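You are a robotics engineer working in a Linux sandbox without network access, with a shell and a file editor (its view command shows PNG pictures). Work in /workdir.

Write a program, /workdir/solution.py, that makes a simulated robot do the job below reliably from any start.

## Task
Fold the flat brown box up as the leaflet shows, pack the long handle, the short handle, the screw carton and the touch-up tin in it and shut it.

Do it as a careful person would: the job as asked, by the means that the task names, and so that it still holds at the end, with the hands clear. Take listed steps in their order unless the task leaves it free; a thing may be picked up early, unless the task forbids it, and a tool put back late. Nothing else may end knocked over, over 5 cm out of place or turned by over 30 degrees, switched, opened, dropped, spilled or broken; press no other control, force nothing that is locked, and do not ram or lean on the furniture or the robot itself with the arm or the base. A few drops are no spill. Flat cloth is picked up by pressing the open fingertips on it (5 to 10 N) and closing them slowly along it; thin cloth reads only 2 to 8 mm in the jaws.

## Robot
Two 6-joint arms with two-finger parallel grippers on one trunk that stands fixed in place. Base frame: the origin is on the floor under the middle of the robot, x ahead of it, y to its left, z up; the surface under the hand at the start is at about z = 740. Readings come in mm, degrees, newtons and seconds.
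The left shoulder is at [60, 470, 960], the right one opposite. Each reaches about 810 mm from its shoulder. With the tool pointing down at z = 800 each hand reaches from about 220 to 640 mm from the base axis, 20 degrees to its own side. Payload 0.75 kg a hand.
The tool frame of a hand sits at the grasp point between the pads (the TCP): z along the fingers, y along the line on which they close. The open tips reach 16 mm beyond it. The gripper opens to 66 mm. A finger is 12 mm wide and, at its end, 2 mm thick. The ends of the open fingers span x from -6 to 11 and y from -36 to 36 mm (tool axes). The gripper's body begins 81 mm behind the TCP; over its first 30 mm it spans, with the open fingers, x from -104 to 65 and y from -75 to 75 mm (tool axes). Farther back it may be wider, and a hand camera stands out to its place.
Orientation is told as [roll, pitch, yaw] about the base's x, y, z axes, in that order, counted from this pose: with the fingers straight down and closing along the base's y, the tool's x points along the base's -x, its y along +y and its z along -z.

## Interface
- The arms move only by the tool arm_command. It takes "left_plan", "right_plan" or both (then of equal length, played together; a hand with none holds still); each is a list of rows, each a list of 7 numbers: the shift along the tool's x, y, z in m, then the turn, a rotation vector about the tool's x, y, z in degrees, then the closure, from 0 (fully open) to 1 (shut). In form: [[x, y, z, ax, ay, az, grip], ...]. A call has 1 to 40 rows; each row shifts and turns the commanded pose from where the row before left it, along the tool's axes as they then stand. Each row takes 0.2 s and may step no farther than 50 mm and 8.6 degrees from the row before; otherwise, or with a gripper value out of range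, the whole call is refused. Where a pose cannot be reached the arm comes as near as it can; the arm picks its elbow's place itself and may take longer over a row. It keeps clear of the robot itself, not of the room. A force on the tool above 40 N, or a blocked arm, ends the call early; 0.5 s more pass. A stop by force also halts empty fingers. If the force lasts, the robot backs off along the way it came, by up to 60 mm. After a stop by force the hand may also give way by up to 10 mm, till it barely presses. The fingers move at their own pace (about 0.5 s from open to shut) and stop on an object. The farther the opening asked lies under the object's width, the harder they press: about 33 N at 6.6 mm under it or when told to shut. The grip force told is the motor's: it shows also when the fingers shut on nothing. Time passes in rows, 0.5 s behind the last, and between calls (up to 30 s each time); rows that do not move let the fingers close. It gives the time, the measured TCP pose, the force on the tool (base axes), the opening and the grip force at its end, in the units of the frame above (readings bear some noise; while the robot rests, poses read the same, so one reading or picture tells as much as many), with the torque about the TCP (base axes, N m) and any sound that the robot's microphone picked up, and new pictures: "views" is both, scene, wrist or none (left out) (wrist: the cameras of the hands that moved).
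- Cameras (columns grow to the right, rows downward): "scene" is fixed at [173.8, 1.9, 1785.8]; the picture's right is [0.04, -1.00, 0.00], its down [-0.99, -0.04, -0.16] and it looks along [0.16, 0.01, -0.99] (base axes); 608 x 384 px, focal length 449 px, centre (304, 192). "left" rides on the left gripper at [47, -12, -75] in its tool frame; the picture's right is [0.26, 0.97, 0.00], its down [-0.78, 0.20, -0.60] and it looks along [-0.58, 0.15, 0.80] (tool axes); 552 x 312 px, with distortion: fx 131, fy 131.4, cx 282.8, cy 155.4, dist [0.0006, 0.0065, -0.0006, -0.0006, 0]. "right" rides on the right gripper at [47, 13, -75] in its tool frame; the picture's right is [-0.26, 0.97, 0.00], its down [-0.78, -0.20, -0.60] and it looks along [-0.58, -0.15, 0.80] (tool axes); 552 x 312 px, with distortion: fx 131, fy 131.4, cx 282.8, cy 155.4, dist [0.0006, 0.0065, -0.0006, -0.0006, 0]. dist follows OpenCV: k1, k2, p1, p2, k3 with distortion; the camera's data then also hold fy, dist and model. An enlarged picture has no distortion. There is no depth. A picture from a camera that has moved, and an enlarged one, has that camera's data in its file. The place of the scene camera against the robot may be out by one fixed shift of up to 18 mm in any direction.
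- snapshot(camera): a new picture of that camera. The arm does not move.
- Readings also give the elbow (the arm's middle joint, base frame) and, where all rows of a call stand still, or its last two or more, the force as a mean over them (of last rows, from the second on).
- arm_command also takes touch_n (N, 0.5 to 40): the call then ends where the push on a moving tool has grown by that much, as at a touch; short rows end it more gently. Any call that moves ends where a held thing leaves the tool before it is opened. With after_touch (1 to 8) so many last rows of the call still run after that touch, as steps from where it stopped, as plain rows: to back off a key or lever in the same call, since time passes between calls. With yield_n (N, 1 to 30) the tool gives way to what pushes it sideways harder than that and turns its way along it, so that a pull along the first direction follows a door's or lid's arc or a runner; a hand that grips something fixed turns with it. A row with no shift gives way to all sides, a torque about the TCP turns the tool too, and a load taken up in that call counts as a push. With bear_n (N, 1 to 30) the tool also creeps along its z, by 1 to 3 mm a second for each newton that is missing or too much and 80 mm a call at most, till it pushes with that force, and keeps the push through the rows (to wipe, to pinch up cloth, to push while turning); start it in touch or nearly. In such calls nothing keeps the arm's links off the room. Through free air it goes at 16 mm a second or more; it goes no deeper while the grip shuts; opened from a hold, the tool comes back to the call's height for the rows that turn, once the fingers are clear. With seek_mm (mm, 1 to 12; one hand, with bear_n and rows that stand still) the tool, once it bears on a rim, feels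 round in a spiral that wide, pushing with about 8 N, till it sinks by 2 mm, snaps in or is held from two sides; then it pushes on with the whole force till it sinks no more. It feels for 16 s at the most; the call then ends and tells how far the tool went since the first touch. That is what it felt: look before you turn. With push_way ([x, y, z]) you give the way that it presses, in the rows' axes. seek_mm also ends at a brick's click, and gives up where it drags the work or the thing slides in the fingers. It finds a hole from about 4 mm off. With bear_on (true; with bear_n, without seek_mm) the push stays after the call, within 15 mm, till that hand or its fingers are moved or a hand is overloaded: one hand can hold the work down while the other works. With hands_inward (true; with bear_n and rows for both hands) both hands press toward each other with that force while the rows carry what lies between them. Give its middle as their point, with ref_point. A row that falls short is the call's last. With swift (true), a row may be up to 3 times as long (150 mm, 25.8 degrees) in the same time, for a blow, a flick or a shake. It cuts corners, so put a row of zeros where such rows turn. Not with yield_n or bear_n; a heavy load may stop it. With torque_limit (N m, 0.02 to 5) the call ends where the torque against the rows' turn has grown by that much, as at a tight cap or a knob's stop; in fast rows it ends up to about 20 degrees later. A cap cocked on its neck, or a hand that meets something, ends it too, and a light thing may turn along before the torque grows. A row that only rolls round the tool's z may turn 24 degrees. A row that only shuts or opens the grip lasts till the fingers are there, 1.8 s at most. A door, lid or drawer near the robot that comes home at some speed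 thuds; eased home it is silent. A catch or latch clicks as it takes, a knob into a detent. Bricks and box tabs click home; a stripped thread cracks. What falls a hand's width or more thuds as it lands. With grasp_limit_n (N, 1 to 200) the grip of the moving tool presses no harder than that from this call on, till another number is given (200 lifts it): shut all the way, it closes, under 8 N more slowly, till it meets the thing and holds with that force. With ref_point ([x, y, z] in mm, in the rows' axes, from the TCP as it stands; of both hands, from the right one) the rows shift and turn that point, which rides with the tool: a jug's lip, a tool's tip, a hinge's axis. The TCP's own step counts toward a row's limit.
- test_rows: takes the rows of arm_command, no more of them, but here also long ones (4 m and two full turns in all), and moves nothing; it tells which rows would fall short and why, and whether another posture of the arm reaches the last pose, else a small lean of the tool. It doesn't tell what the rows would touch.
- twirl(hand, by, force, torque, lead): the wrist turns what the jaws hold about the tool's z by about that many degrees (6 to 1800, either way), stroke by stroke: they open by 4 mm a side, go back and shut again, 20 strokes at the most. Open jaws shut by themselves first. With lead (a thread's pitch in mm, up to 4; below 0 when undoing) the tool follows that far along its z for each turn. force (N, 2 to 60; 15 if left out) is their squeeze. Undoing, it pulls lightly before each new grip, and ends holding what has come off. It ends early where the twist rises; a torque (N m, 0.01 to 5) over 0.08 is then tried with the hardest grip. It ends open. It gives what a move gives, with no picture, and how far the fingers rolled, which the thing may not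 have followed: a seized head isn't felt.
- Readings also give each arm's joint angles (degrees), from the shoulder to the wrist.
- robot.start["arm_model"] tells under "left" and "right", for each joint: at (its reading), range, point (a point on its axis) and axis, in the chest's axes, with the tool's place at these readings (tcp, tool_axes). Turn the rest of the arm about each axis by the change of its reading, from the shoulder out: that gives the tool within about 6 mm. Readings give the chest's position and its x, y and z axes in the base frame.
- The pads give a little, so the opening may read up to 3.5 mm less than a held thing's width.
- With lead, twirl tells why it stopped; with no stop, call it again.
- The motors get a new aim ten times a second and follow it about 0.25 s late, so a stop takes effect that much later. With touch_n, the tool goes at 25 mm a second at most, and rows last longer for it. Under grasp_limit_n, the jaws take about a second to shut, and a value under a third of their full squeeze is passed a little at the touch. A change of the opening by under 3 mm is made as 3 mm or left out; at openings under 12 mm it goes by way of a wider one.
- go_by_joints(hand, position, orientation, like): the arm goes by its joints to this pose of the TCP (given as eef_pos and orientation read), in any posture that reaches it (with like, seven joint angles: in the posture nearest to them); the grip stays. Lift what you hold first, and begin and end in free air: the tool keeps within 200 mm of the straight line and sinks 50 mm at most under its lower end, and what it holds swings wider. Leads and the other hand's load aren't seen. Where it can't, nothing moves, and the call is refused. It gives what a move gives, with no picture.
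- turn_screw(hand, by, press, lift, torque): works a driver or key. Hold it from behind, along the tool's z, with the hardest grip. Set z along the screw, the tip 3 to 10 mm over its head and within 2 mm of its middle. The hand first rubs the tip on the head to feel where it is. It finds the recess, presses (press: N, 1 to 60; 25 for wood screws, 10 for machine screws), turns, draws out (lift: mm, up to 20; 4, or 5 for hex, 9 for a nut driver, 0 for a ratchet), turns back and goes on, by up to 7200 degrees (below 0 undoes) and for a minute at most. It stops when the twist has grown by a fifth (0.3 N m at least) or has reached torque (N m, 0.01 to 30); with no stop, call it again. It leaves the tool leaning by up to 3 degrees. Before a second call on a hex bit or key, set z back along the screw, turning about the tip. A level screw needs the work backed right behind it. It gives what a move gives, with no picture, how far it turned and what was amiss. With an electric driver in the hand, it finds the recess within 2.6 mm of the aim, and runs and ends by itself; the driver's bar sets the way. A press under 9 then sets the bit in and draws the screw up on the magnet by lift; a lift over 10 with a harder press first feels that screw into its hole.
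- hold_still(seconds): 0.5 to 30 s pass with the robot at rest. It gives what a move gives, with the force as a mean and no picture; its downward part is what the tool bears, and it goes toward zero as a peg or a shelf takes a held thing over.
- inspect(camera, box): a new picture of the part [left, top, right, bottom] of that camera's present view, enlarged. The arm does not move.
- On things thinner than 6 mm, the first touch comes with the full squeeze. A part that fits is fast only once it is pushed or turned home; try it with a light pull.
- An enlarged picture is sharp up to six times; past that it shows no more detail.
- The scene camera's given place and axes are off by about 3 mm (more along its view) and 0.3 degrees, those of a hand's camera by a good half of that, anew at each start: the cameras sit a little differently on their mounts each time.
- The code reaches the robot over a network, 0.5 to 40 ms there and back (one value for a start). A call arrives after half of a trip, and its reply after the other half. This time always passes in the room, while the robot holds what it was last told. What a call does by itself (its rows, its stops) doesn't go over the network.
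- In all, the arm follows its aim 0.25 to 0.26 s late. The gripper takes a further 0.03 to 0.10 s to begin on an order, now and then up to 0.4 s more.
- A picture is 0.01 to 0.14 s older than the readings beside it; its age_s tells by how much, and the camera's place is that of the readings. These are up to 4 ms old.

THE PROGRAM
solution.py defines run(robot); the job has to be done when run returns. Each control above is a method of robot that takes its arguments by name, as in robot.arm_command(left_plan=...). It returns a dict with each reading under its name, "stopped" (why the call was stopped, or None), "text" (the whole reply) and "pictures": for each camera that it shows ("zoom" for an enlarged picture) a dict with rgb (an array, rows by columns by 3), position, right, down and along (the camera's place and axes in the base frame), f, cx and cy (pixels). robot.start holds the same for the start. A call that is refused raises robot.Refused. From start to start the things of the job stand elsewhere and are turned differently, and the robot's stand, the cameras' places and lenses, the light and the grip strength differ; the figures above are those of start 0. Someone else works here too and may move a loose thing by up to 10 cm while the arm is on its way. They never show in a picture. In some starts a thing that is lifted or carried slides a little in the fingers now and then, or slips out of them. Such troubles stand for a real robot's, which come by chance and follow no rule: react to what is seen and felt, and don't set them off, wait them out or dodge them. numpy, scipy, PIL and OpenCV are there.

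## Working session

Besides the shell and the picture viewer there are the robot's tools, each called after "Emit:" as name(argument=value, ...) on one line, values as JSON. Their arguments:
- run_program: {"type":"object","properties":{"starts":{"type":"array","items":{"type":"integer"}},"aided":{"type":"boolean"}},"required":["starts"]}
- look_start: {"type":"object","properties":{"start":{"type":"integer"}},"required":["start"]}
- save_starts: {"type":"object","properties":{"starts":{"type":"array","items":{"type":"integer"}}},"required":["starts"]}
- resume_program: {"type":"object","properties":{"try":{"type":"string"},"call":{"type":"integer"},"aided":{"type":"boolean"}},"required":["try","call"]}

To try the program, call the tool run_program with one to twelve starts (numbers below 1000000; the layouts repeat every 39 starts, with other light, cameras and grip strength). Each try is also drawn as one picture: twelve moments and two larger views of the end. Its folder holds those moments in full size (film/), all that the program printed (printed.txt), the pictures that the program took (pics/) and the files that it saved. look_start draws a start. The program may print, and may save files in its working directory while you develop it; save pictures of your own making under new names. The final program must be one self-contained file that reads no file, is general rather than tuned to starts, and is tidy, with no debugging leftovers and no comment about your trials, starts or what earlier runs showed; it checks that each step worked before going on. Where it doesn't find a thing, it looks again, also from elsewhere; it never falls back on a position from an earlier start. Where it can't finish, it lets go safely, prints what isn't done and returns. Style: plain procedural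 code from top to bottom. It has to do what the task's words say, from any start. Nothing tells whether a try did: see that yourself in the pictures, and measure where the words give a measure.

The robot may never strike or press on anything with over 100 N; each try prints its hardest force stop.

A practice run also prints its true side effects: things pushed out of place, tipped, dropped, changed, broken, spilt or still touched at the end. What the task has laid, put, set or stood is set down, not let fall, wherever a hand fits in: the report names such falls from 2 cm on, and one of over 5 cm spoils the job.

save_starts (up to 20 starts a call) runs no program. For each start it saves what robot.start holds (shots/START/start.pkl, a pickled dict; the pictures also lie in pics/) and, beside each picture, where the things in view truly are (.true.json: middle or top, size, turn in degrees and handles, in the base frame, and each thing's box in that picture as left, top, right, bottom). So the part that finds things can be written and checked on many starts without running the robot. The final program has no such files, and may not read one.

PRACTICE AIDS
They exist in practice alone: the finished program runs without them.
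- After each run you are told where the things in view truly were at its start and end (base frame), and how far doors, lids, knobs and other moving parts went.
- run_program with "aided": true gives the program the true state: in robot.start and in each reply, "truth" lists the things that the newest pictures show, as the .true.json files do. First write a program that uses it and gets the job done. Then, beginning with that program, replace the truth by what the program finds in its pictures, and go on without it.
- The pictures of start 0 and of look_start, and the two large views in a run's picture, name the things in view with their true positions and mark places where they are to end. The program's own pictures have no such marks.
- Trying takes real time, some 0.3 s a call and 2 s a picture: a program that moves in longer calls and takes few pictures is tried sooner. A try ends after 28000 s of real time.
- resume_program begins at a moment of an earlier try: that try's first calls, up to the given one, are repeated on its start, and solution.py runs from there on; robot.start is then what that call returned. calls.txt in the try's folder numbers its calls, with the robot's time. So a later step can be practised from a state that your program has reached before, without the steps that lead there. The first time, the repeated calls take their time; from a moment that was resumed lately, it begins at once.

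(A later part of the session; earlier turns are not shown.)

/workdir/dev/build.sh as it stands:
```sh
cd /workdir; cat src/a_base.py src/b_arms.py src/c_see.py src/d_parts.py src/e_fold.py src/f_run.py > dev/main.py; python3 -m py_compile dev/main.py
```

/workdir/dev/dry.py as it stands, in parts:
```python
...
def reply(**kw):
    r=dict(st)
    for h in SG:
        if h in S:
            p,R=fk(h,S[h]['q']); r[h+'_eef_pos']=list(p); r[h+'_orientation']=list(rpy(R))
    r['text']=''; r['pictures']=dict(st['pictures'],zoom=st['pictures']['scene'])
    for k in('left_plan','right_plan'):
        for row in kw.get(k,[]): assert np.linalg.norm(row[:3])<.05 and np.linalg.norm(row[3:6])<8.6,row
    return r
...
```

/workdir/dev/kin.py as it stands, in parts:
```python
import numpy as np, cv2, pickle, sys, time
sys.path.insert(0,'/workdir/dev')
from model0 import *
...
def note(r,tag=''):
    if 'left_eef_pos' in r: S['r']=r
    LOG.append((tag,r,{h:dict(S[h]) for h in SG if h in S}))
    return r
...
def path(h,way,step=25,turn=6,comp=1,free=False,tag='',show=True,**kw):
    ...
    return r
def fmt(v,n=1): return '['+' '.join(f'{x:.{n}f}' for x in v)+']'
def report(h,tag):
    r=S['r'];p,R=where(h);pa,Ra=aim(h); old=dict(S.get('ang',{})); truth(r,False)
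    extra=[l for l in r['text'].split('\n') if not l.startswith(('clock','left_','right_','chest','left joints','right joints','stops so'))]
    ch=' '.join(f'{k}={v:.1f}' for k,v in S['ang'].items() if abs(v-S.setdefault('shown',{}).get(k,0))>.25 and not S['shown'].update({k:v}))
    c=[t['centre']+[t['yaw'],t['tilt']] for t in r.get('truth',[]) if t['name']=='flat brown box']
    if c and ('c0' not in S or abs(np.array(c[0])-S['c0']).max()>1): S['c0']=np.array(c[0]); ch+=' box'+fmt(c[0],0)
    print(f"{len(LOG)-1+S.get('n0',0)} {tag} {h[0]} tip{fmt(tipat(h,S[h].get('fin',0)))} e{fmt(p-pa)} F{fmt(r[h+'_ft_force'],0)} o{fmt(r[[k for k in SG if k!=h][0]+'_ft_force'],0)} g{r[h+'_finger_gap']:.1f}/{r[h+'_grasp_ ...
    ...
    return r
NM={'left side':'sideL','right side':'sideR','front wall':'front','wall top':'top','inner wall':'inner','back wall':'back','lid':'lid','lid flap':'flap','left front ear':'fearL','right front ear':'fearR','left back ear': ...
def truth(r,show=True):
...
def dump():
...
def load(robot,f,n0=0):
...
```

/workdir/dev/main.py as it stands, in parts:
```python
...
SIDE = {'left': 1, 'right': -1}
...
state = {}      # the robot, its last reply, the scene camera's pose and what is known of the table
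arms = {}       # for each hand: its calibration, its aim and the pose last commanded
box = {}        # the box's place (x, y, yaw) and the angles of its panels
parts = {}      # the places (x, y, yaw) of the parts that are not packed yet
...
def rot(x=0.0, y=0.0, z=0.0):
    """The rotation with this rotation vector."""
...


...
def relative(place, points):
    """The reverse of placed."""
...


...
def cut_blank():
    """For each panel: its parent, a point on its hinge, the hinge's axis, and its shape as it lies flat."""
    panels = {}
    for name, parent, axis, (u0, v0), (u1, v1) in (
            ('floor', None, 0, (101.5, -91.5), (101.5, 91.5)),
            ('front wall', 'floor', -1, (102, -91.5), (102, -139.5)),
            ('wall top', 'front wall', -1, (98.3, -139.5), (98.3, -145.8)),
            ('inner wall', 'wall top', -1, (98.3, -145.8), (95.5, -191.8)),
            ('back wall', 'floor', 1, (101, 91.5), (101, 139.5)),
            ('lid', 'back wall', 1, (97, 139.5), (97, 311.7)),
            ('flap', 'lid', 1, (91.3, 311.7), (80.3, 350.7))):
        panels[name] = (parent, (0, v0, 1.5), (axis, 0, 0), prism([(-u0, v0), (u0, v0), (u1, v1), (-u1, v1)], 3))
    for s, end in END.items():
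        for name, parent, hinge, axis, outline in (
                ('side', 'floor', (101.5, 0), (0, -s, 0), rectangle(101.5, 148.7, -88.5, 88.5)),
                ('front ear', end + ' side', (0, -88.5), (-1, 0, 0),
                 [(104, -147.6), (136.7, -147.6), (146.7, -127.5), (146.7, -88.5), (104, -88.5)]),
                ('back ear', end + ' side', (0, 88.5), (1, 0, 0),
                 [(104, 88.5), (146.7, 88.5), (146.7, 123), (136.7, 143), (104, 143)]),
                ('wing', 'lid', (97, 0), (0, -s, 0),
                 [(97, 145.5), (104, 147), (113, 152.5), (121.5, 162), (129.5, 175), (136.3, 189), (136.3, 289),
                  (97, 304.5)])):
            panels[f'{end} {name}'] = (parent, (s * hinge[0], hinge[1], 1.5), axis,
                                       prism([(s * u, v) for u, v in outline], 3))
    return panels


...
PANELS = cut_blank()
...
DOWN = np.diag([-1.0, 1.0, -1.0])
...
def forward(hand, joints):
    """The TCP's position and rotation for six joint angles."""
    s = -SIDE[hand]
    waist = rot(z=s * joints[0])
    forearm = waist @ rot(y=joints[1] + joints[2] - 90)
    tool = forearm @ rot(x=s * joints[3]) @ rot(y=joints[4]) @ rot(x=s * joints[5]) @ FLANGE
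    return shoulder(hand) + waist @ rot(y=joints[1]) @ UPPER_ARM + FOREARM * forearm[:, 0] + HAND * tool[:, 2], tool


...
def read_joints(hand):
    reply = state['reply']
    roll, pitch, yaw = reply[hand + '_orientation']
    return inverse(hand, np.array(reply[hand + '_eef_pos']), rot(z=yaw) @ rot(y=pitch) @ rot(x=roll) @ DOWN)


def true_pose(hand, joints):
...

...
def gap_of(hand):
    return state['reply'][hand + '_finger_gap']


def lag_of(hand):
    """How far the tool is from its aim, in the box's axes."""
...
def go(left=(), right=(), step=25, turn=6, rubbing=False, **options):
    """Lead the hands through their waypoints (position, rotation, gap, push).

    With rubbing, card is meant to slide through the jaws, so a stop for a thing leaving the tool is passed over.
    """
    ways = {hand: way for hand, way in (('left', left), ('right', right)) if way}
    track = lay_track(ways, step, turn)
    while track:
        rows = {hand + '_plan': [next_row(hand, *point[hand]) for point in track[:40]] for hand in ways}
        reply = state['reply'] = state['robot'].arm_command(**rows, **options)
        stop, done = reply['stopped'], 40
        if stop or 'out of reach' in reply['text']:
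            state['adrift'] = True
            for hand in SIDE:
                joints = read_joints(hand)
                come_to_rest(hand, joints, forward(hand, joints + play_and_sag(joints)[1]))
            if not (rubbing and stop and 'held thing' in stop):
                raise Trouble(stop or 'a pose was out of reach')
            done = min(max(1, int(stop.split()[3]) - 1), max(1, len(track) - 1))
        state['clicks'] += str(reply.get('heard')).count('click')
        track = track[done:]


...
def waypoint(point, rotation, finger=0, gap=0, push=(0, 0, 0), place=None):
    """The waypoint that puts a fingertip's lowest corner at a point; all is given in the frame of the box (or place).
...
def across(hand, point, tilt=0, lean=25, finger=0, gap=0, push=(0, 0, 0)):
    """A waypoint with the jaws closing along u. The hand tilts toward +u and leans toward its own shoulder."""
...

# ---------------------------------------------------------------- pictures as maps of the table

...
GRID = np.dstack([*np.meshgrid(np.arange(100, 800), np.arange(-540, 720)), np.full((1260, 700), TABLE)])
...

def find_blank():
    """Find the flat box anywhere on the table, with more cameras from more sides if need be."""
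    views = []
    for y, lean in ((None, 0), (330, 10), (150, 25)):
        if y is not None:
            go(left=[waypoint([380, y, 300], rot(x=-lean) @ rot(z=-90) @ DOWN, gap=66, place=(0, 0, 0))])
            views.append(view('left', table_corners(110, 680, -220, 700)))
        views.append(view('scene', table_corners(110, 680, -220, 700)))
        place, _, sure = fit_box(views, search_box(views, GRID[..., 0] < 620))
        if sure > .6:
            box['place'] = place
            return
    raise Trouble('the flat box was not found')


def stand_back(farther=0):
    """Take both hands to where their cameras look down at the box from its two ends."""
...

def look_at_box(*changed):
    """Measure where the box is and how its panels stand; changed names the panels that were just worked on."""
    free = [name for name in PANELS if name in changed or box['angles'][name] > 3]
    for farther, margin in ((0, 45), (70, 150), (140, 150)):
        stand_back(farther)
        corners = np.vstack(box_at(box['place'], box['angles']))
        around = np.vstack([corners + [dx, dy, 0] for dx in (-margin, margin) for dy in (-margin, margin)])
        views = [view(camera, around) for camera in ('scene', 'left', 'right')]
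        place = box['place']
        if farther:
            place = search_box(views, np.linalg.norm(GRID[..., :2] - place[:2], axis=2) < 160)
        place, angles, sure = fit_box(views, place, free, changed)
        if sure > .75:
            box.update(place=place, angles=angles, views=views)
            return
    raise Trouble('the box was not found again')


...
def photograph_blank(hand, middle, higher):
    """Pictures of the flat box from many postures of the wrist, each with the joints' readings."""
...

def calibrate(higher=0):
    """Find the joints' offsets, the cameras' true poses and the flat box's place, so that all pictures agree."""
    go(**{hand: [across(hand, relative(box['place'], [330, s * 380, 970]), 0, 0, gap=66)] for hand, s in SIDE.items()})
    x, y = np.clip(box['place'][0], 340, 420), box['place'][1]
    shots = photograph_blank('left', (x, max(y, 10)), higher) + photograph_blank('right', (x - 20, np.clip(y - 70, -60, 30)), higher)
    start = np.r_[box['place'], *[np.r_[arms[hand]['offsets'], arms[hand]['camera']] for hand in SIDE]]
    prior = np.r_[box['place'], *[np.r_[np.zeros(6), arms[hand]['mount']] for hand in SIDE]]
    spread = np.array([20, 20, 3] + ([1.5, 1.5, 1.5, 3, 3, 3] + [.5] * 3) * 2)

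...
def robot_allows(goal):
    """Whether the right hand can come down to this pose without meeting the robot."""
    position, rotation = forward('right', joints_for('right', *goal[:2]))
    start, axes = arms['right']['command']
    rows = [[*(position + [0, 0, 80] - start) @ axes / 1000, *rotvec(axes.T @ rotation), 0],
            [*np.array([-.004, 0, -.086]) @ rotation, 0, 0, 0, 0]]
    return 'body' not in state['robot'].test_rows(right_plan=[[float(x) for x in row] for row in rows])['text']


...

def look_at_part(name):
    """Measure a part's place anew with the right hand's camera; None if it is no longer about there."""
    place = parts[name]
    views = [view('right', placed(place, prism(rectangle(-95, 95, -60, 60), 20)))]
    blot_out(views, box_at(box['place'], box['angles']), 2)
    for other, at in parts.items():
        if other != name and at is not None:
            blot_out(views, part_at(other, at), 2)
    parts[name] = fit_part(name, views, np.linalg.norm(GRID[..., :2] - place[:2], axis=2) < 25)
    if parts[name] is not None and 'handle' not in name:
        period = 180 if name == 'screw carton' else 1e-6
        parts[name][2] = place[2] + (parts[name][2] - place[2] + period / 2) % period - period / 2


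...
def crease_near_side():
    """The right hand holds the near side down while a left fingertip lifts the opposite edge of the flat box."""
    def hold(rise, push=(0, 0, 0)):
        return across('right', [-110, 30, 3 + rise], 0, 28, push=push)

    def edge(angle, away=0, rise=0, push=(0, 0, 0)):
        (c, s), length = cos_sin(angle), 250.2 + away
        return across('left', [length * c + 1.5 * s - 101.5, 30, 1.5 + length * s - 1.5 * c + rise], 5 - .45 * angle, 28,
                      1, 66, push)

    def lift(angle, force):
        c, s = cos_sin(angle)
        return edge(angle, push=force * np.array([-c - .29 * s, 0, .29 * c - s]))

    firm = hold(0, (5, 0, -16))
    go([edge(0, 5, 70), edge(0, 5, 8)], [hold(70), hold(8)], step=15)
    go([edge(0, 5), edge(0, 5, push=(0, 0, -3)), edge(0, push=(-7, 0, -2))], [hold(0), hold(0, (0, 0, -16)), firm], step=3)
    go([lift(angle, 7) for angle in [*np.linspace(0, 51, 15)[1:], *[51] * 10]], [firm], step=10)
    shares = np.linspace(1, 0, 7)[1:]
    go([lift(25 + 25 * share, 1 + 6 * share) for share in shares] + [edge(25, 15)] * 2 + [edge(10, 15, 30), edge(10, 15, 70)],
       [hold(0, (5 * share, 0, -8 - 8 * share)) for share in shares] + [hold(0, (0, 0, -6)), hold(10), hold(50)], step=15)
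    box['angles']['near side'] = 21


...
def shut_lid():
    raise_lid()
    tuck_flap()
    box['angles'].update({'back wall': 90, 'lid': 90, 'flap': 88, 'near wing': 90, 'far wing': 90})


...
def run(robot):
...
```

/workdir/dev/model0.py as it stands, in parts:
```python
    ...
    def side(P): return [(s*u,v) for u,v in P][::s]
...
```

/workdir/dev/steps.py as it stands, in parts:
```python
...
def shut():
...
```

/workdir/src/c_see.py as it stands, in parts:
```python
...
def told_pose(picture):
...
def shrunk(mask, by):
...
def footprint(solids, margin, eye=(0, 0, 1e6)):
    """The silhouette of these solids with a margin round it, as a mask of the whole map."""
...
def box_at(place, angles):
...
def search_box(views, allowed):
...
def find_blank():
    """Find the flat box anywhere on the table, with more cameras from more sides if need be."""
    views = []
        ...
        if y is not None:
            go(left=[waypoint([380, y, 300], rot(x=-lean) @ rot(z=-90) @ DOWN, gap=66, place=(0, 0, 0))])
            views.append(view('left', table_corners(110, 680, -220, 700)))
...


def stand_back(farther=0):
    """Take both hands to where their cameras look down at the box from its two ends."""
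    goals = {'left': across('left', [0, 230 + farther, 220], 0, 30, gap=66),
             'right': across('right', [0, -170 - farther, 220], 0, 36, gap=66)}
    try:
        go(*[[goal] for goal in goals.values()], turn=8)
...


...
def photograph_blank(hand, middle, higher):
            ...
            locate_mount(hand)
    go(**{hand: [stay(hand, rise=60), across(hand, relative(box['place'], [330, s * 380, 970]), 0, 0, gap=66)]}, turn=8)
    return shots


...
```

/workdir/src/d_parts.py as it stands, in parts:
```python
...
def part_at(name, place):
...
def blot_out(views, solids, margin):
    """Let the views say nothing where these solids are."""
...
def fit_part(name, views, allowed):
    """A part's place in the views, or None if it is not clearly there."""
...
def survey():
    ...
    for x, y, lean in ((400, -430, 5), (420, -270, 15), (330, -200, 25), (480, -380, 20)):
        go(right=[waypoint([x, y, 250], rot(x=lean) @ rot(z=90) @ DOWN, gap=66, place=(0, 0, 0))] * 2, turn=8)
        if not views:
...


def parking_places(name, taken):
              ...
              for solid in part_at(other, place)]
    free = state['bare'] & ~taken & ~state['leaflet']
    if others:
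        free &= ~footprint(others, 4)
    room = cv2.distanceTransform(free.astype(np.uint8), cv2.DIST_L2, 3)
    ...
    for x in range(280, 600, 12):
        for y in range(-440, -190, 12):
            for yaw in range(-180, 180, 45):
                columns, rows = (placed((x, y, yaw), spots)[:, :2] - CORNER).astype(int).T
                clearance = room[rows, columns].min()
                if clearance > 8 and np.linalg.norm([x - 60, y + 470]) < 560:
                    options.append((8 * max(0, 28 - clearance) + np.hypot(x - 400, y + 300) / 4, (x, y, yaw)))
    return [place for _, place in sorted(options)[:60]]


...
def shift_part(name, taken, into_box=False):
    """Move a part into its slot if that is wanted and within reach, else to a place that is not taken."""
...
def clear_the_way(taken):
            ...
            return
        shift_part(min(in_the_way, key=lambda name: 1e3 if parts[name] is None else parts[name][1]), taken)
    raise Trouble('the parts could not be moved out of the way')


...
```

```bash
cd /workdir; cat > dev/harness.py <<'E'
"dev wrapper round main.py: logs, truth comparison, checkpoints"
import sys,pickle,time,copy,traceback,importlib.util,types
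import numpy as np
np.set_printoptions(suppress=True,linewidth=200,precision=1)
def load_main(path='/workdir/dev/main.py'):
    m=types.ModuleType('main'); exec(compile(open(path).read(),path,'exec'),m.__dict__); return m
NM={'left side':'near side','right side':'far side','front wall':'front wall','wall top':'wall top','inner wall':'inner wall','back wall':'back wall','lid':'lid','lid flap':'flap','left front ear':'near front ear','right front ear':'far front ear','left back ear':'near back ear','right back ear':'far back ear','left lid wing':'near wing','right lid wing':'far wing'}
SH={'near side':'nS','far side':'fS','front wall':'F','wall top':'T','inner wall':'I','back wall':'B','lid':'L','flap':'P','near front ear':'nfe','far front ear':'ffe','near back ear':'nbe','far back ear':'fbe','near wing':'nW','far wing':'fW'}
PIV={'near side':(-101.5,0),'far side':(101.5,0),'front wall':(0,-91.5),'back wall':(0,91.5),'wall top':(0,-139.5),'inner wall':(0,-145.8),'lid':(0,139.5),'flap':(0,311.7),'near front ear':(-125.35,-88.5),'far front ear':(125.35,-88.5),'near back ear':(-125.35,88.5),'far back ear':(125.35,88.5),'near wing':(-97,225.6),'far wing':(97,225.6)}
def f(v,n=0): return '['+' '.join(f'{x:.{n}f}' for x in v)+']'
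def truth_box(m,T):
    ang=dict.fromkeys(m.PANELS,0.); ang.update({NM[k[15:]]:t['now'] for k,t in T.items() if k[15:] in NM})
    fr={None:(np.eye(3),np.zeros(3))}
    for n,(par,h,ax,_) in m.PANELS.items():
        R=m.rot(*np.multiply(ax,ang[n])); Rp,tp=fr[par]; fr[n]=Rp@R,Rp@(h-R@h)+tp
    A=[];B=[]
    for k,t in T.items():
        if k=='flat brown box': A.append([0,0]);B.append(t['centre'][:2])
        n=NM.get(k[15:])
        if n: R,p=fr[m.PANELS[n][0]]; A.append((R@[*PIV[n],1.5]+p)[:2]);B.append(t['pivot'][:2])
    if len(A)<3: return None,ang
    A=np.array(A,float);B=np.array(B);a=A-A.mean(0);b=B-B.mean(0)
    yaw=np.degrees(np.arctan2((a[:,0]*b[:,1]-a[:,1]*b[:,0]).sum(),(a*b).sum()))
    return np.r_[B.mean(0)-m.rot(z=yaw)[:2,:2]@A.mean(0),yaw],ang
class Proxy:
    def __init__(s,robot,m,start=None,n=0):
        s.r=robot;s.m=m;s.start=start or robot.start;s.Refused=robot.Refused;s.n=n;s.T={};s.fresh={};s.shown={};s.take(robot.start)
    def take(s,r):
        for t in r.get('truth') or []: s.T[t['name']]=t; s.fresh[t['name']]=t
    def __getattr__(s,name):
        def call(**kw):
            s.n+=1; r=getattr(s.r,name)(**kw); s.take(r); m=s.m
            if name=='inspect': s.pic=r['pictures']['zoom']
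            if 'left_eef_pos' in r:
                fn=[x.name for x in traceback.extract_stack() if x.filename.endswith('main.py')]
                fn=[x for x in fn if x not in('go','follow')][-1:]; old=m.state.get('reply'); m.state['reply']=r; t=''
                for h in ('left','right'):
                    if 'joints' in m.arms.get(h,{}) :
                        p=m.true_pose(h,m.read_joints(h))[0]
                        t+=f" {h[0].upper() if h+'_plan' in kw else h[0]}{f(m.relative(m.box['place'],p))}e{f(m.lag_of(h))}F{f(r[h+'_ft_force'])}g{r[h+'_finger_gap']:.0f}"
                m.state['reply']=old
                ch=' '.join(f"{SH[NM[k[15:]]]}={v['now']:.0f}" for k,v in s.T.items() if k[15:] in NM and abs(v['now']-s.shown.get(k,0))>1.5 and not s.shown.update({k:v['now']}))
                ex=[l[:150] for l in r['text'].split('\n') if l.startswith(('stopped','heard')) or 'out of reach' in l]
                print(('#! ' if any('heard' not in l for l in ex) else '')+str(s.n),*fn,t,ch,*ex)
            return r
        return call
def setup(robot,resume=None,use_truth=False,out=True):
    m=load_main(); 
    if out: sys.stdout=open('out.txt','w',buffering=1)
    if resume:
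        d=pickle.load(open(resume,'rb')); P=Proxy(robot,m,d['start'],d['n']); P.T={**d['T'],**P.T}
        for k in('state','arms','box','parts'): getattr(m,k).update(d[k])
        m.state.update(robot=P,reply=d['state']['reply'])
    else: P=Proxy(robot,m)
    m.P=P; P.data=[]; P.shots=[]
    def save():
        pickle.dump(dict(start=P.start,n=P.n,T=P.T,state={k:v for k,v in m.state.items() if k!='robot'},arms=m.arms,box={k:v for k,v in m.box.items() if k!='views'},parts=m.parts),open(f'ck{P.n}.pkl','wb'))
    m.save=save
    map_of=m.map_of
    def map2(pic,R,eye): P.shots.append((pic,R,eye)); return map_of(pic,R,eye)
    m.map_of=map2
    def record(kind,before,**kw):
        P.data.append(dict(kind=kind,n=P.n,shots=P.shots,T=dict(P.T),before=before,after=copy.deepcopy({k:v for k,v in m.box.items() if k!='views'}),parts=copy.deepcopy(m.parts),**kw)); P.shots=[]
    def wrap(name,after,ck=False):
        fn=getattr(m,name)
        def w(*a,**k):
            P.fresh={}; P.shots=[]; before=copy.deepcopy({k:v for k,v in m.box.items() if k!='views'}); t=time.process_time(); r=None
            try: r=fn(*a,**k); return r
            finally:
                record(name,before,args=a); print(f'# {P.n} {name} {time.process_time()-t:.0f}s',after(a,r))
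                if ck: save()
        w.__name__=name; setattr(m,name,w)
    def box_line(a,r):
        tp,ta=truth_box(m,P.fresh); b=m.box; s=f(b['place'],1)
        if tp is not None:
            d=b['place']-tp; s+=' err'+f(d,1)
            if use_truth and 'bias' in m.state: b['place']=tp+m.state['bias']
            else: m.state['bias']=d
        _,ta=truth_box(m,P.T)
        s+=' '+' '.join(f"{SH[k]}{ta[k]:.0f}/{b['angles'][k]:.0f}" for k in SH if k in a or abs(ta[k]-b['angles'][k])>6 or abs(ta[k]-P.shown.get('#'+k,0))>3)
        P.shown.update({'#'+k:v for k,v in ta.items()})
        if use_truth and P.T: b['angles']=ta
        return s+f" sure {getattr(m,'sure',0):.2f}"
    fit_box=m.fit_box
    def fb(*a,**k):
        r=fit_box(*a,**k); m.sure=r[2]; return r
    m.fit_box=fb
    def part_err(n):
        p=m.parts.get(n); t=P.T.get(n)
        if p is None: return n[:5]+' None'
        if t is None: return n[:5]+f(p)
        per=360 if 'handle' in n else 180
        return n[:5]+f(p[:2])+'err'+f([*(p[:2]-t['centre'][:2]),0 if 'tin' in n else (p[2]-t['yaw']+per/2)%per-per/2])
    def cal_line(a,r):
        m.state.pop('bias',None)
        return f"{r} {box_line((),r)} "+' '.join(f(m.arms[h]['offsets'],1) for h in m.arms)+' scene'+f(m.state['scene'][1]-P.start['pictures']['scene']['position'])
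    wrap('look_at_box',box_line,True); wrap('find_blank',box_line); wrap('calibrate',cal_line,True)
    wrap('survey',lambda a,r:' '.join(part_err(n) for n in m.parts),True); wrap('look_at_part',lambda a,r:part_err(a[0]))
    m.print=lambda *a:print('#!',*a)
    m.finish=lambda:pickle.dump(P.data,open('data.pkl','wb'))
    return m,P
def guarded(m,fn):
    try: fn()
    except Exception: print('#! '+traceback.format_exc().replace('\n','\n#! ')[-900:])
    finally: m.finish()
E
cat > dev/dry2.py <<'E'
"kinematic dry run of main.py with perception replaced by bookkeeping"
import sys,pickle,json,types; sys.path.insert(0,'/workdir/dev')
from harness import *
def dry(i,verbose=False):
    m=load_main(); st=pickle.load(open(f'/workdir/shots/{i}/start.pkl','rb')); T={}
    for c in('scene','left','right'):
        for t in json.load(open(f'/workdir/shots/{i}/pics/000_{c}.true.json'))['things']: T[t['name']]=t
    n=[0]; held=[0]
    def reply(**kw):
        r=dict(st,text='',stopped=None); n[0]+=1
        for h in m.SIDE:
            if 'joints' in m.arms.get(h,{}):
                p,R=m.forward(h,m.arms[h]['joints']); r[h+'_eef_pos']=list(p)
                from scipy.spatial.transform import Rotation as Rot
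                r[h+'_orientation']=list(Rot.from_matrix(R@m.DOWN).as_euler('xyz',degrees=True)); r[h+'_finger_gap']=max(m.arms[h]['gap'],held[0])
        for k in('left_plan','right_plan'):
            for row in kw.get(k,[]): assert np.linalg.norm(row[:3])<.05 and np.linalg.norm(row[3:6])<8.6,row
        return r
    rob=types.SimpleNamespace(start=st,arm_command=reply,go_by_joints=reply,test_rows=lambda **k:{'text':''},Refused=KeyError)
    b=T['flat brown box']; truth={k:np.array([*T[k]['centre'][:2],T[k]['yaw']]) for k in m.PARTS if k in T}
    def find_blank(): m.box['place']=np.array([*b['centre'][:2],b['yaw']])
    def calibrate(higher=0):
        m.go(**{hand: [m.across(hand, m.relative(m.box['place'], [330, s * 380, 970]), 0, 0, gap=66)] for hand, s in m.SIDE.items()})
        x, y = np.clip(m.box['place'][0], 340, 420), m.box['place'][1]
        m.photograph_blank('left', (x, max(y, 10)), higher); m.photograph_blank('right', (x - 20, np.clip(y - 70, -60, 30)), higher); return True
    def survey():
        for x, y, lean in ((400, -430, 5), (420, -270, 15)):
            m.go(right=[m.waypoint([x, y, 250], m.rot(x=lean) @ m.rot(z=90) @ m.DOWN, gap=66, place=(0, 0, 0))] * 2, turn=8)
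        for k in m.parts: m.parts[k]=truth[k].copy()
        m.state['bare']=(m.GRID[...,0]>250)&(m.GRID[...,1]>-400); m.state['leaflet']=m.GRID[...,0]>max(540,b['centre'][0]+170)
    mp=m.move_part
    def move_part(name,grasp,width,goal,into):
        held[0]=width; R=grasp[2]; print(f"  {name[:5]}{f(m.parts[name])}->{f(goal)} lean{np.degrees(np.arccos(-R[2,2])):.0f} o{grasp[3]} w{width}",end='') if verbose or not into else None
        mp(name,grasp,width,goal,into); truth[name]=np.array(goal); held[0]=0
    m.find_blank,m.calibrate,m.survey,m.move_part=find_blank,calibrate,survey,move_part
    m.look_at_box=lambda *a:m.stand_back(); m.look_at_part=lambda n:None; m.locate_mount=lambda h:None
    print(i,end=' '); m.print=lambda *a:print('|',*a,traceback.format_exc().split('File')[-4:-2] if verbose else '',end=' '); m.run(rob); print(n[0])
for i in sys.argv[1:]:
    if i!='v': dry(int(i),'v' in sys.argv)
E
time python3 dev/dry2.py 3 v
```

```text
3   long [390 -291 86]->[396 3 180] lean0 o38 w16  short[464 -269 -97]->[360 -48 0] lean0 o38 w16  screw[571 -197 -23]->[386 -93 0] lean0 o56 w34  touch[543 -325 74]->[451 -50 0] lean0 o58 w36| The box is folded, packed and shut. [] 224
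real	0m2.996s
user	0m2.831s
sys	0m0.165s
```

```bash
cd /workdir; sed -i 's/^def dry(i,verbose=False):/def dry(i,verbose=False):\n    import cv2; cv2.setNumThreads(1)/' dev/dry2.py; (python3 dev/dry2.py $(seq 0 19) > /tmp/d1.txt 2>&1 &  python3 dev/dry2.py $(seq 20 38) > /tmp/d2.txt 2>&1; wait); cat /tmp/d1.txt /tmp/d2.txt | sed 's/The box is folded, packed and shut./OK/; s/Not done.*//' | cut -c1-330
```

```text
0   long [564 -198 90]->[400 -296 -45] lean0 o38 w16  short[334 -157 -140]->[532 -308 -90] lean0 o38 w16| OK  236
1   long [377 -172 -3]->[400 -296 -45] lean0 o38 w16| OK  231
2   short[400 -165 141]->[400 -296 -90] lean0 o38 w16| Moving the long handle: there is no way to move the long handle  | Moving the long handle: there is no way to move the long handle  | Moving the long handle: there is no way to move the long handle  | Moving the long handle: there is no way to move the long handle  | Moving 
3 | OK  224
4   long [402 -208 -148]->[400 -296 -180] lean0 o38 w16  short[524 -124 98]->[400 -236 -180] lean0 o38 w16  touch[391 -83 -168]->[292 -356 -180] lean0 o58 w36| OK  244
5   short[400 -178 -88]->[400 -296 -180] lean0 o38 w16  touch[546 -143 180]->[304 -344 -180] lean0 o58 w36  long [363 -80 174]->[508 -296 -90] lean0 o38 w16  screw[573 -2 -25]->[304 -248 90] lean35 o66 w56| OK  252
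6 | OK  224
7   short[385 -224 -72]->[400 -296 -180] lean0 o38 w16  screw[520 -193 -7]->[508 -296 -90] lean0 o56 w34  touch[473 -95 -73]->[304 -344 -180] lean0 o58 w36  long [353 -78 16]->[400 -224 -180] lean0 o38 w16Traceback (most recent call last):
  File "/workdir/dev/dry2.py", line 40, in <module>
    if i!='v': dry(int(i),'v' in sys.argv)
               ~~~^^^^^^^^^^^^^^^^^^^^^^^^
  File "/workdir/dev/dry2.py", line 38, in dry
    print(i,end=' '); m.print=lambda *a:print('|',*a,traceback.format_exc().split('File')[-4:-2] if verbose else '',end=' '); m.run(rob); print(n[0])
                                                                                                                              ~~~~~^^^^^
  File "/workdir/dev/main.py", line 1445, in run
    stage()
    ~~~~~^^
  File "/workdir/dev/main.py", line 1388, in get_ready
    look_at_box()
    ~~~~~~~~~~~^^
  File "/workdir/dev/dry2.py", line 37, in <lambda>
    m.look_at_box=lambda *a:m.stand_back(); m.look_at_part=lambda n:None; m.locate_mount=lambda h:None
                            ~~~~~~~~~~~~^^
  File "/workdir/dev/main.py", line 576, in stand_back
    swing(hand, *goal[:2])
    ~~~~~^^^^^^^^^^^^^^^^^
  File "/workdir/dev/main.py", line 280, in swing
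    position, rotation = forward(hand, joints)
                         ~~~~~~~^^^^^^^^^^^^^^
  File "/workdir/dev/main.py", line 139, in forward
    waist = rot(z=s * joints[0])
                      ~~~~~~^^^
TypeError: 'NoneType' object is not subscriptable
20   long [456 -206 -5]->[400 -224 -180] lean0 o38 w16| OK  231
21   short[387 -237 69]->[400 -296 -45] lean0 o38 w16  long [468 -127 0]->[544 -296 -90] lean0 o38 w16  screw[608 -85 -164]->[340 -344 0] lean25 o56 w34| OK  243
22   long [334 -201 12]->[352 -236 -180] lean0 o38 w16  screw[521 -135 172]->[448 -308 -180] lean0 o56 w34| OK  237
23   short[529 -191 -172]->[364 -296 -90] lean0 o38 w16  screw[611 -114 158]->[448 -248 -180] lean25 o66 w56  long [467 -86 -171]->[532 -296 -90] lean0 o38 w16| OK  246
24   screw[264 -201 20]->[424 -344 0] lean0 o56 w34  touch[541 -144 104]->[328 -332 -45] lean0 o58 w36  long [417 -127 146]->[520 -296 -90] lean0 o38 w16| OK  243
25   long [321 -147 75]->[352 -296 -90] lean0 o38 w16  screw[577 -134 -175]->[484 -332 -135] lean10 o56 w34  short[445 -88 -141]->[508 -236 -180] lean0 o38 w16| OK  245
26   short[360 -191 -96]->[400 -272 -180] lean0 o38 w16  screw[224 -145 -151]->[304 -284 -90] lean0 o56 w34| OK  239
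27   long [557 -127 176]->[400 -296 -135] lean5 o38 w16  short[368 -127 27]->[472 -320 -135] lean0 o38 w16  touch[507 -63 -155]->[364 -272 -135] lean5 o58 w36| OK  244
28   short[509 -121 19]->[400 -308 -135] lean0 o38 w16  screw[258 -82 -16]->[484 -332 -135] lean0 o56 w34  long [375 -19 -51]->[292 -296 -90] lean0 o38 w16Traceback (most recent call last):
  File "/workdir/dev/dry2.py", line 40, in <module>
    if i!='v': dry(int(i),'v' in sys.argv)
               ~~~^^^^^^^^^^^^^^^^^^^^^^^^
  File "/workdir/dev/dry2.py", line 38, in dry
    print(i,end=' '); m.print=lambda *a:print('|',*a,traceback.format_exc().split('File')[-4:-2] if verbose else '',end=' '); m.run(rob); print(n[0])
                                                                                                                              ~~~~~^^^^^
  File "/workdir/dev/main.py", line 1445, in run
    stage()
    ~~~~~^^
  File "/workdir/dev/main.py", line 1388, in get_ready
    look_at_box()
    ~~~~~~~~~~~^^
  File "/workdir/dev/dry2.py", line 37, in <lambda>
    m.look_at_box=lambda *a:m.stand_back(); m.look_at_part=lambda n:None; m.locate_mount=lambda h:None
                            ~~~~~~~~~~~~^^
  File "/workdir/dev/main.py", line 576, in stand_back
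    swing(hand, *goal[:2])
    ~~~~~^^^^^^^^^^^^^^^^^
  File "/workdir/dev/main.py", line 280, in swing
    position, rotation = forward(hand, joints)
                         ~~~~~~~^^^^^^^^^^^^^^
  File "/workdir/dev/main.py", line 139, in forward
    waist = rot(z=s * joints[0])
                      ~~~~~~^^^
TypeError: 'NoneType' object is not subscriptable
```

```bash
cd /workdir; python3 - <<'E'
import re
s=open('src/c_see.py').read()
s=s.replace("""    goals = {'left': across('left', [0, 230 + farther, 220], 0, 30, gap=66),
             'right': across('right', [0, -170 - farther, 220], 0, 36, gap=66)}
""","""    x, y = np.clip(box['place'][:2], [350, -90], [410, 230])
    goals = {'left': viewpoint('left', x, y + 230 + farther, 220, 30),
             'right': viewpoint('right', x, min(y, 100) - 170 - farther, 220, 36)}
""")
s=s.replace("""def find_blank():""","""def viewpoint(hand, x, y, height, lean):
    \"\"\"A waypoint for looking down from this height over the table, toward the other hand's side.\"\"\"
    s = SIDE[hand]
    return waypoint([x, y, height], rot(x=-s * lean) @ rot(z=-s * 90) @ DOWN, gap=66, place=(0, 0, 0))


def find_blank():""")
s=s.replace("go(left=[waypoint([380, y, 300], rot(x=-lean) @ rot(z=-90) @ DOWN, gap=66, place=(0, 0, 0))])","go(left=[viewpoint('left', 380, y, 300, lean)] * 2)")
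s=s.replace("across(hand, relative(box['place'], [330, s * 380, 970]), 0, 0, gap=66)","viewpoint(hand, 330, s * 380, 230, 0)")
open('src/c_see.py','w').write(s)
s=open('src/d_parts.py').read()
s=s.replace("waypoint([x, y, 250], rot(x=lean) @ rot(z=90) @ DOWN, gap=66, place=(0, 0, 0))","viewpoint('right', x, y, 250, lean)")
s=s.replace("""                clearance = room[rows, columns].min()
                if clearance > 8 and np.linalg.norm([x - 60, y + 470]) < 560:
                    options.append((8 * max(0, 28 - clearance) + np.hypot(x - 400, y + 300) / 4, (x, y, yaw)))
""","""                gaps = room[rows, columns]
                if gaps.min() > 4 and np.linalg.norm([x - 60, y + 470]) < 560:
                    options.append((8 * max(0, 14 - gaps.min()) + gaps.mean() + np.hypot(x - 420, y + 280) / 12, (x, y, yaw)))
""")
s=s.replace("free = state['bare'] & ~taken & ~state['leaflet']","free = shrunk(state['bare'] & ~state['leaflet'], 10) & ~taken").replace("free &= ~footprint(others, 4)","free &= ~footprint(others, 10)")
s=s.replace("shift_part(min(in_the_way, key=lambda name: 1e3 if parts[name] is None else parts[name][1]), taken)","shift_part(in_the_way[0], taken)")
s=s.replace("in range(-440, -190, 12)","in range(-460, -190, 12)")
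open('src/d_parts.py','w').write(s)
s=open('dev/dry2.py').read()
s=s.replace("m.across(hand, m.relative(m.box['place'], [330, s * 380, 970]), 0, 0, gap=66)","m.viewpoint(hand,330,s*380,230,0)")
open('dev/dry2.py','w').write(s)
E
sh dev/build.sh; cat > dev/dryall.sh <<'E'
cd /workdir; (python3 dev/dry2.py $(seq 0 19) > /tmp/d1.txt 2>&1 &  python3 dev/dry2.py $(seq 20 38) > /tmp/d2.txt 2>&1; wait); cat /tmp/d1.txt /tmp/d2.txt | sed 's/The box is folded, packed and shut./OK/; s/Not done.*//' > /tmp/d.txt; grep -c OK /tmp/d.txt; grep -v '^[^|]*| OK' /tmp/d.txt | cut -c1-330
E
sh dev/dryall.sh
```

```text
39
```

```bash
cd /workdir; cat > /tmp/t1.py <<'E'
import sys,json; sys.path.insert(0,'/workdir/dev')
from harness import *
import cv2
m=load_main()
for i in map(int,sys.argv[1:]):
    st=pickle.load(open(f'shots/{i}/start.pkl','rb')); T={t['name']:t for t in json.load(open(f'shots/{i}/pics/000_scene.true.json'))['things']}
    m.box.update(place=np.zeros(3), angles=dict.fromkeys(m.PANELS, 0.0)); t=time.time()
    pic=st['pictures']['scene']; v=[m.map_of(pic,*m.told_pose(pic))]; t1=time.time()
    place,_,sure=m.fit_box(v,m.search_box(v,m.GRID[...,0]<620)); b=T['flat brown box']; d=place-[*b['centre'][:2],b['yaw']]
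    s=f"{i} {f(d)} {sure:.2f} {t1-t:.1f}s {time.time()-t1:.1f}s"
    m.blot_out(v,m.box_at(place,m.box['angles']),3); allowed=(m.GRID[...,0]<720)&~m.footprint(m.box_at(place,m.box['angles']),8)
    for n in m.PARTS:
        p=m.fit_part(n,v,allowed)
        if p is not None: m.blot_out(v,m.part_at(n,p),4)
        s+=' '+n[:2]+('-' if p is None else '?' if n not in T else f([*(p[:2]-T[n]['centre'][:2]-d[:2]),0 if 'tin' in n else (p[2]-T[n]['yaw']+90)%(360 if 'hand' in n else 180)-90]))
    print(s)
E
(python3 /tmp/t1.py $(seq 0 19) > /tmp/d1.txt 2>&1 &  python3 /tmp/t1.py $(seq 20 39) > /tmp/d2.txt 2>&1; wait); cat /tmp/d1.txt /tmp/d2.txt
```

```text
0 [-4 -12 -0] 0.99 0.2s 1.3s lo[1 -1 0] sh[0 -0 0] sc[0 2 0] to[0 1 0]
1 [-10 4 0] 0.73 0.2s 1.4s lo[1 -1 -1] sh[1 -1 0] sc[4 4 -0] to[2 -2 0]
2 [-13 -4 0] 0.97 0.2s 1.2s lo[1 1 0] sh[2 -0 1] sc[2 0 4] to[1 0 0]
3 [-10 0 -0] 1.00 0.2s 1.2s lo[2 -1 -0] sh[3 -1 -0] sc[-0 -3 2] to[2 1 0]
4 [10 6 0] 1.00 0.2s 1.2s lo[2 -2 0] sh[2 -1 0] sc[6 2 8] to[1 -2 0]
5 [2 10 0] 0.99 0.2s 1.2s lo[-0 1 0] sh[-0 2 0] sc[-4 -3 -5] to[-2 3 0]
6 [3 8 0] 1.00 0.2s 1.3s lo[0 3 0] sh[1 2 -0] sc[2 2 2] to[2 1 0]
7 [-8 -5 1] 0.99 0.1s 1.3s lo[3 0 1] sh[4 0 0] sc[1 -3 -9] to[1 1 0]
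8 [7 6 1] 1.00 0.1s 1.3s lo[2 0 -1] sh- sc[6 6 9] to[-1 3 0]
9 [-13 0 1] 1.00 0.1s 1.3s lo[-1 0 1] sh[3 0 2] sc[-4 5 2] to[-2 -0 0]
10 [6 -18 -1] 0.92 0.2s 1.3s lo- sh[3 -1 -0] sc[0 -3 2] to[3 -0 0]
11 [6 6 -0] 1.00 0.1s 1.2s lo[1 -1 0] sh[1 -2 1] sc[-2 -4 -4] to[2 -2 0]
12 [-6 -13 -0] 0.99 0.1s 1.0s lo[0 -1 0] sh[1 -3 -1] sc[1 -2 4] to[2 -4 0]
13 [7 -3 0] 1.00 0.1s 1.1s lo[-3 -0 0] sh- sc[-1 -7 1] to[-1 -1 0]
14 [8 -10 0] 1.00 0.2s 1.1s lo[2 -0 0] sh[0 -2 -2] sc[0 0 0] to[0 -2 0]
15 [-10 2 0] 0.90 0.1s 1.1s lo[0 1 0] sh[-1 1 -0] sc- to[2 1 0]
16 [-3 1 0] 1.00 0.1s 1.0s lo[3 -1 1] sh[1 -1 0] sc[-2 2 2] to[2 -0 0]
17 [6 12 -0] 1.00 0.1s 1.0s lo[0 2 -1] sh[-1 -1 -0] sc[-2 7 -0] to[-2 3 0]
18 [-12 5 0] 1.00 0.2s 1.1s lo[1 -1 0] sh[2 -2 1] sc[3 1 -1] to[2 -0 0]
19 [-12 4 0] 0.98 0.2s 1.1s lo[2 0 1] sh[1 0 0] sc[-3 6 4] to[1 0 0]
20 [-18 -2 -0] 0.99 0.2s 1.3s lo[1 -2 0] sh[2 -1 1] sc[0 -0 0] to[0 -1 0]
21 [2 -15 -1] 0.97 0.2s 1.3s lo[-2 1 0] sh[-2 4 -1] sc[-4 6 -2] to[-3 4 0]
22 [-8 -7 1] 0.97 0.2s 1.3s lo[2 -8 0] sh[3 -10 -2] sc- to[2 -7 0]
23 [9 -4 0] 0.98 0.2s 1.2s lo- sh[-37 104 2] sc[4 3 0] to[3 -4 0]
24 [-8 -8 0] 1.00 0.1s 1.3s lo[0 -2 0] sh[1 -1 0] sc[1 -0 -2] to[0 -1 0]
25 [16 -10 0] 1.00 0.2s 1.2s lo[2 3 -2] sh[3 3 0] sc[-1 7 -0] to[4 4 0]
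26 [12 8 -0] 0.56 0.2s 1.3s lo[-2 2 1] sh[-2 0 0] sc- to[-3 1 0]
27 [-4 -12 -0] 1.00 0.1s 1.3s lo[3 -2 0] sh[2 -2 0] sc[4 2 -7] to[0 -0 0]
28 [4 -0 -0] 1.00 0.2s 1.3s lo[-2 -0 -1] sh[-3 0 0] sc[-3 -4 -14] to[-4 3 0]
29 [-3 -12 0] 1.00 0.1s 1.3s lo[-2 -0 -2] sh[-2 -2 -1] sc[-6 -1 -6] to[-0 -2 0]
30 [-2 8 0] 1.00 0.1s 1.2s lo- sh- sc- to[2 -2 0]
31 [-12 -4 -1] 1.00 0.1s 1.1s lo[2 -8 0] sh- sc- to-
32 [3 -16 0] 1.00 0.2s 1.0s lo[2 2 -0] sh[2 3 -0] sc- to[1 2 0]
33 [-1 14 0] 0.82 0.1s 1.1s lo[-1 2 2] sh- sc[-4 7 6] to[-1 2 0]
34 [16 -11 -0] 1.00 0.1s 1.1s lo[0 -1 0] sh[0 -2 -0] sc[0 3 -0] to[1 -1 0]
35 [18 -6 -0] 1.00 0.2s 1.1s lo[0 -0 0] sh- sc[-2 0 -1] to[-0 -1 0]
36 [10 12 0] 1.00 0.2s 1.0s lo[3 -5 0] sh[-0 -6 0] sc[-4 3 4] to[-2 -2 0]
37 [-3 11 -1] 0.58 0.1s 1.0s lo[1 -4 -1] sh[-0 -4 0] sc[-2 -1 0] to[1 -4 0]
38 [-0 8 0] 1.00 0.1s 1.2s lo[1 -2 1] sh[0 -1 0] sc[-0 2 -4] to[0 -2 0]
39 [6 2 0] 0.98 0.1s 1.2s lo[2 -1 0] sh[1 1 -1] sc[2 1 1] to[1 3 0]
```

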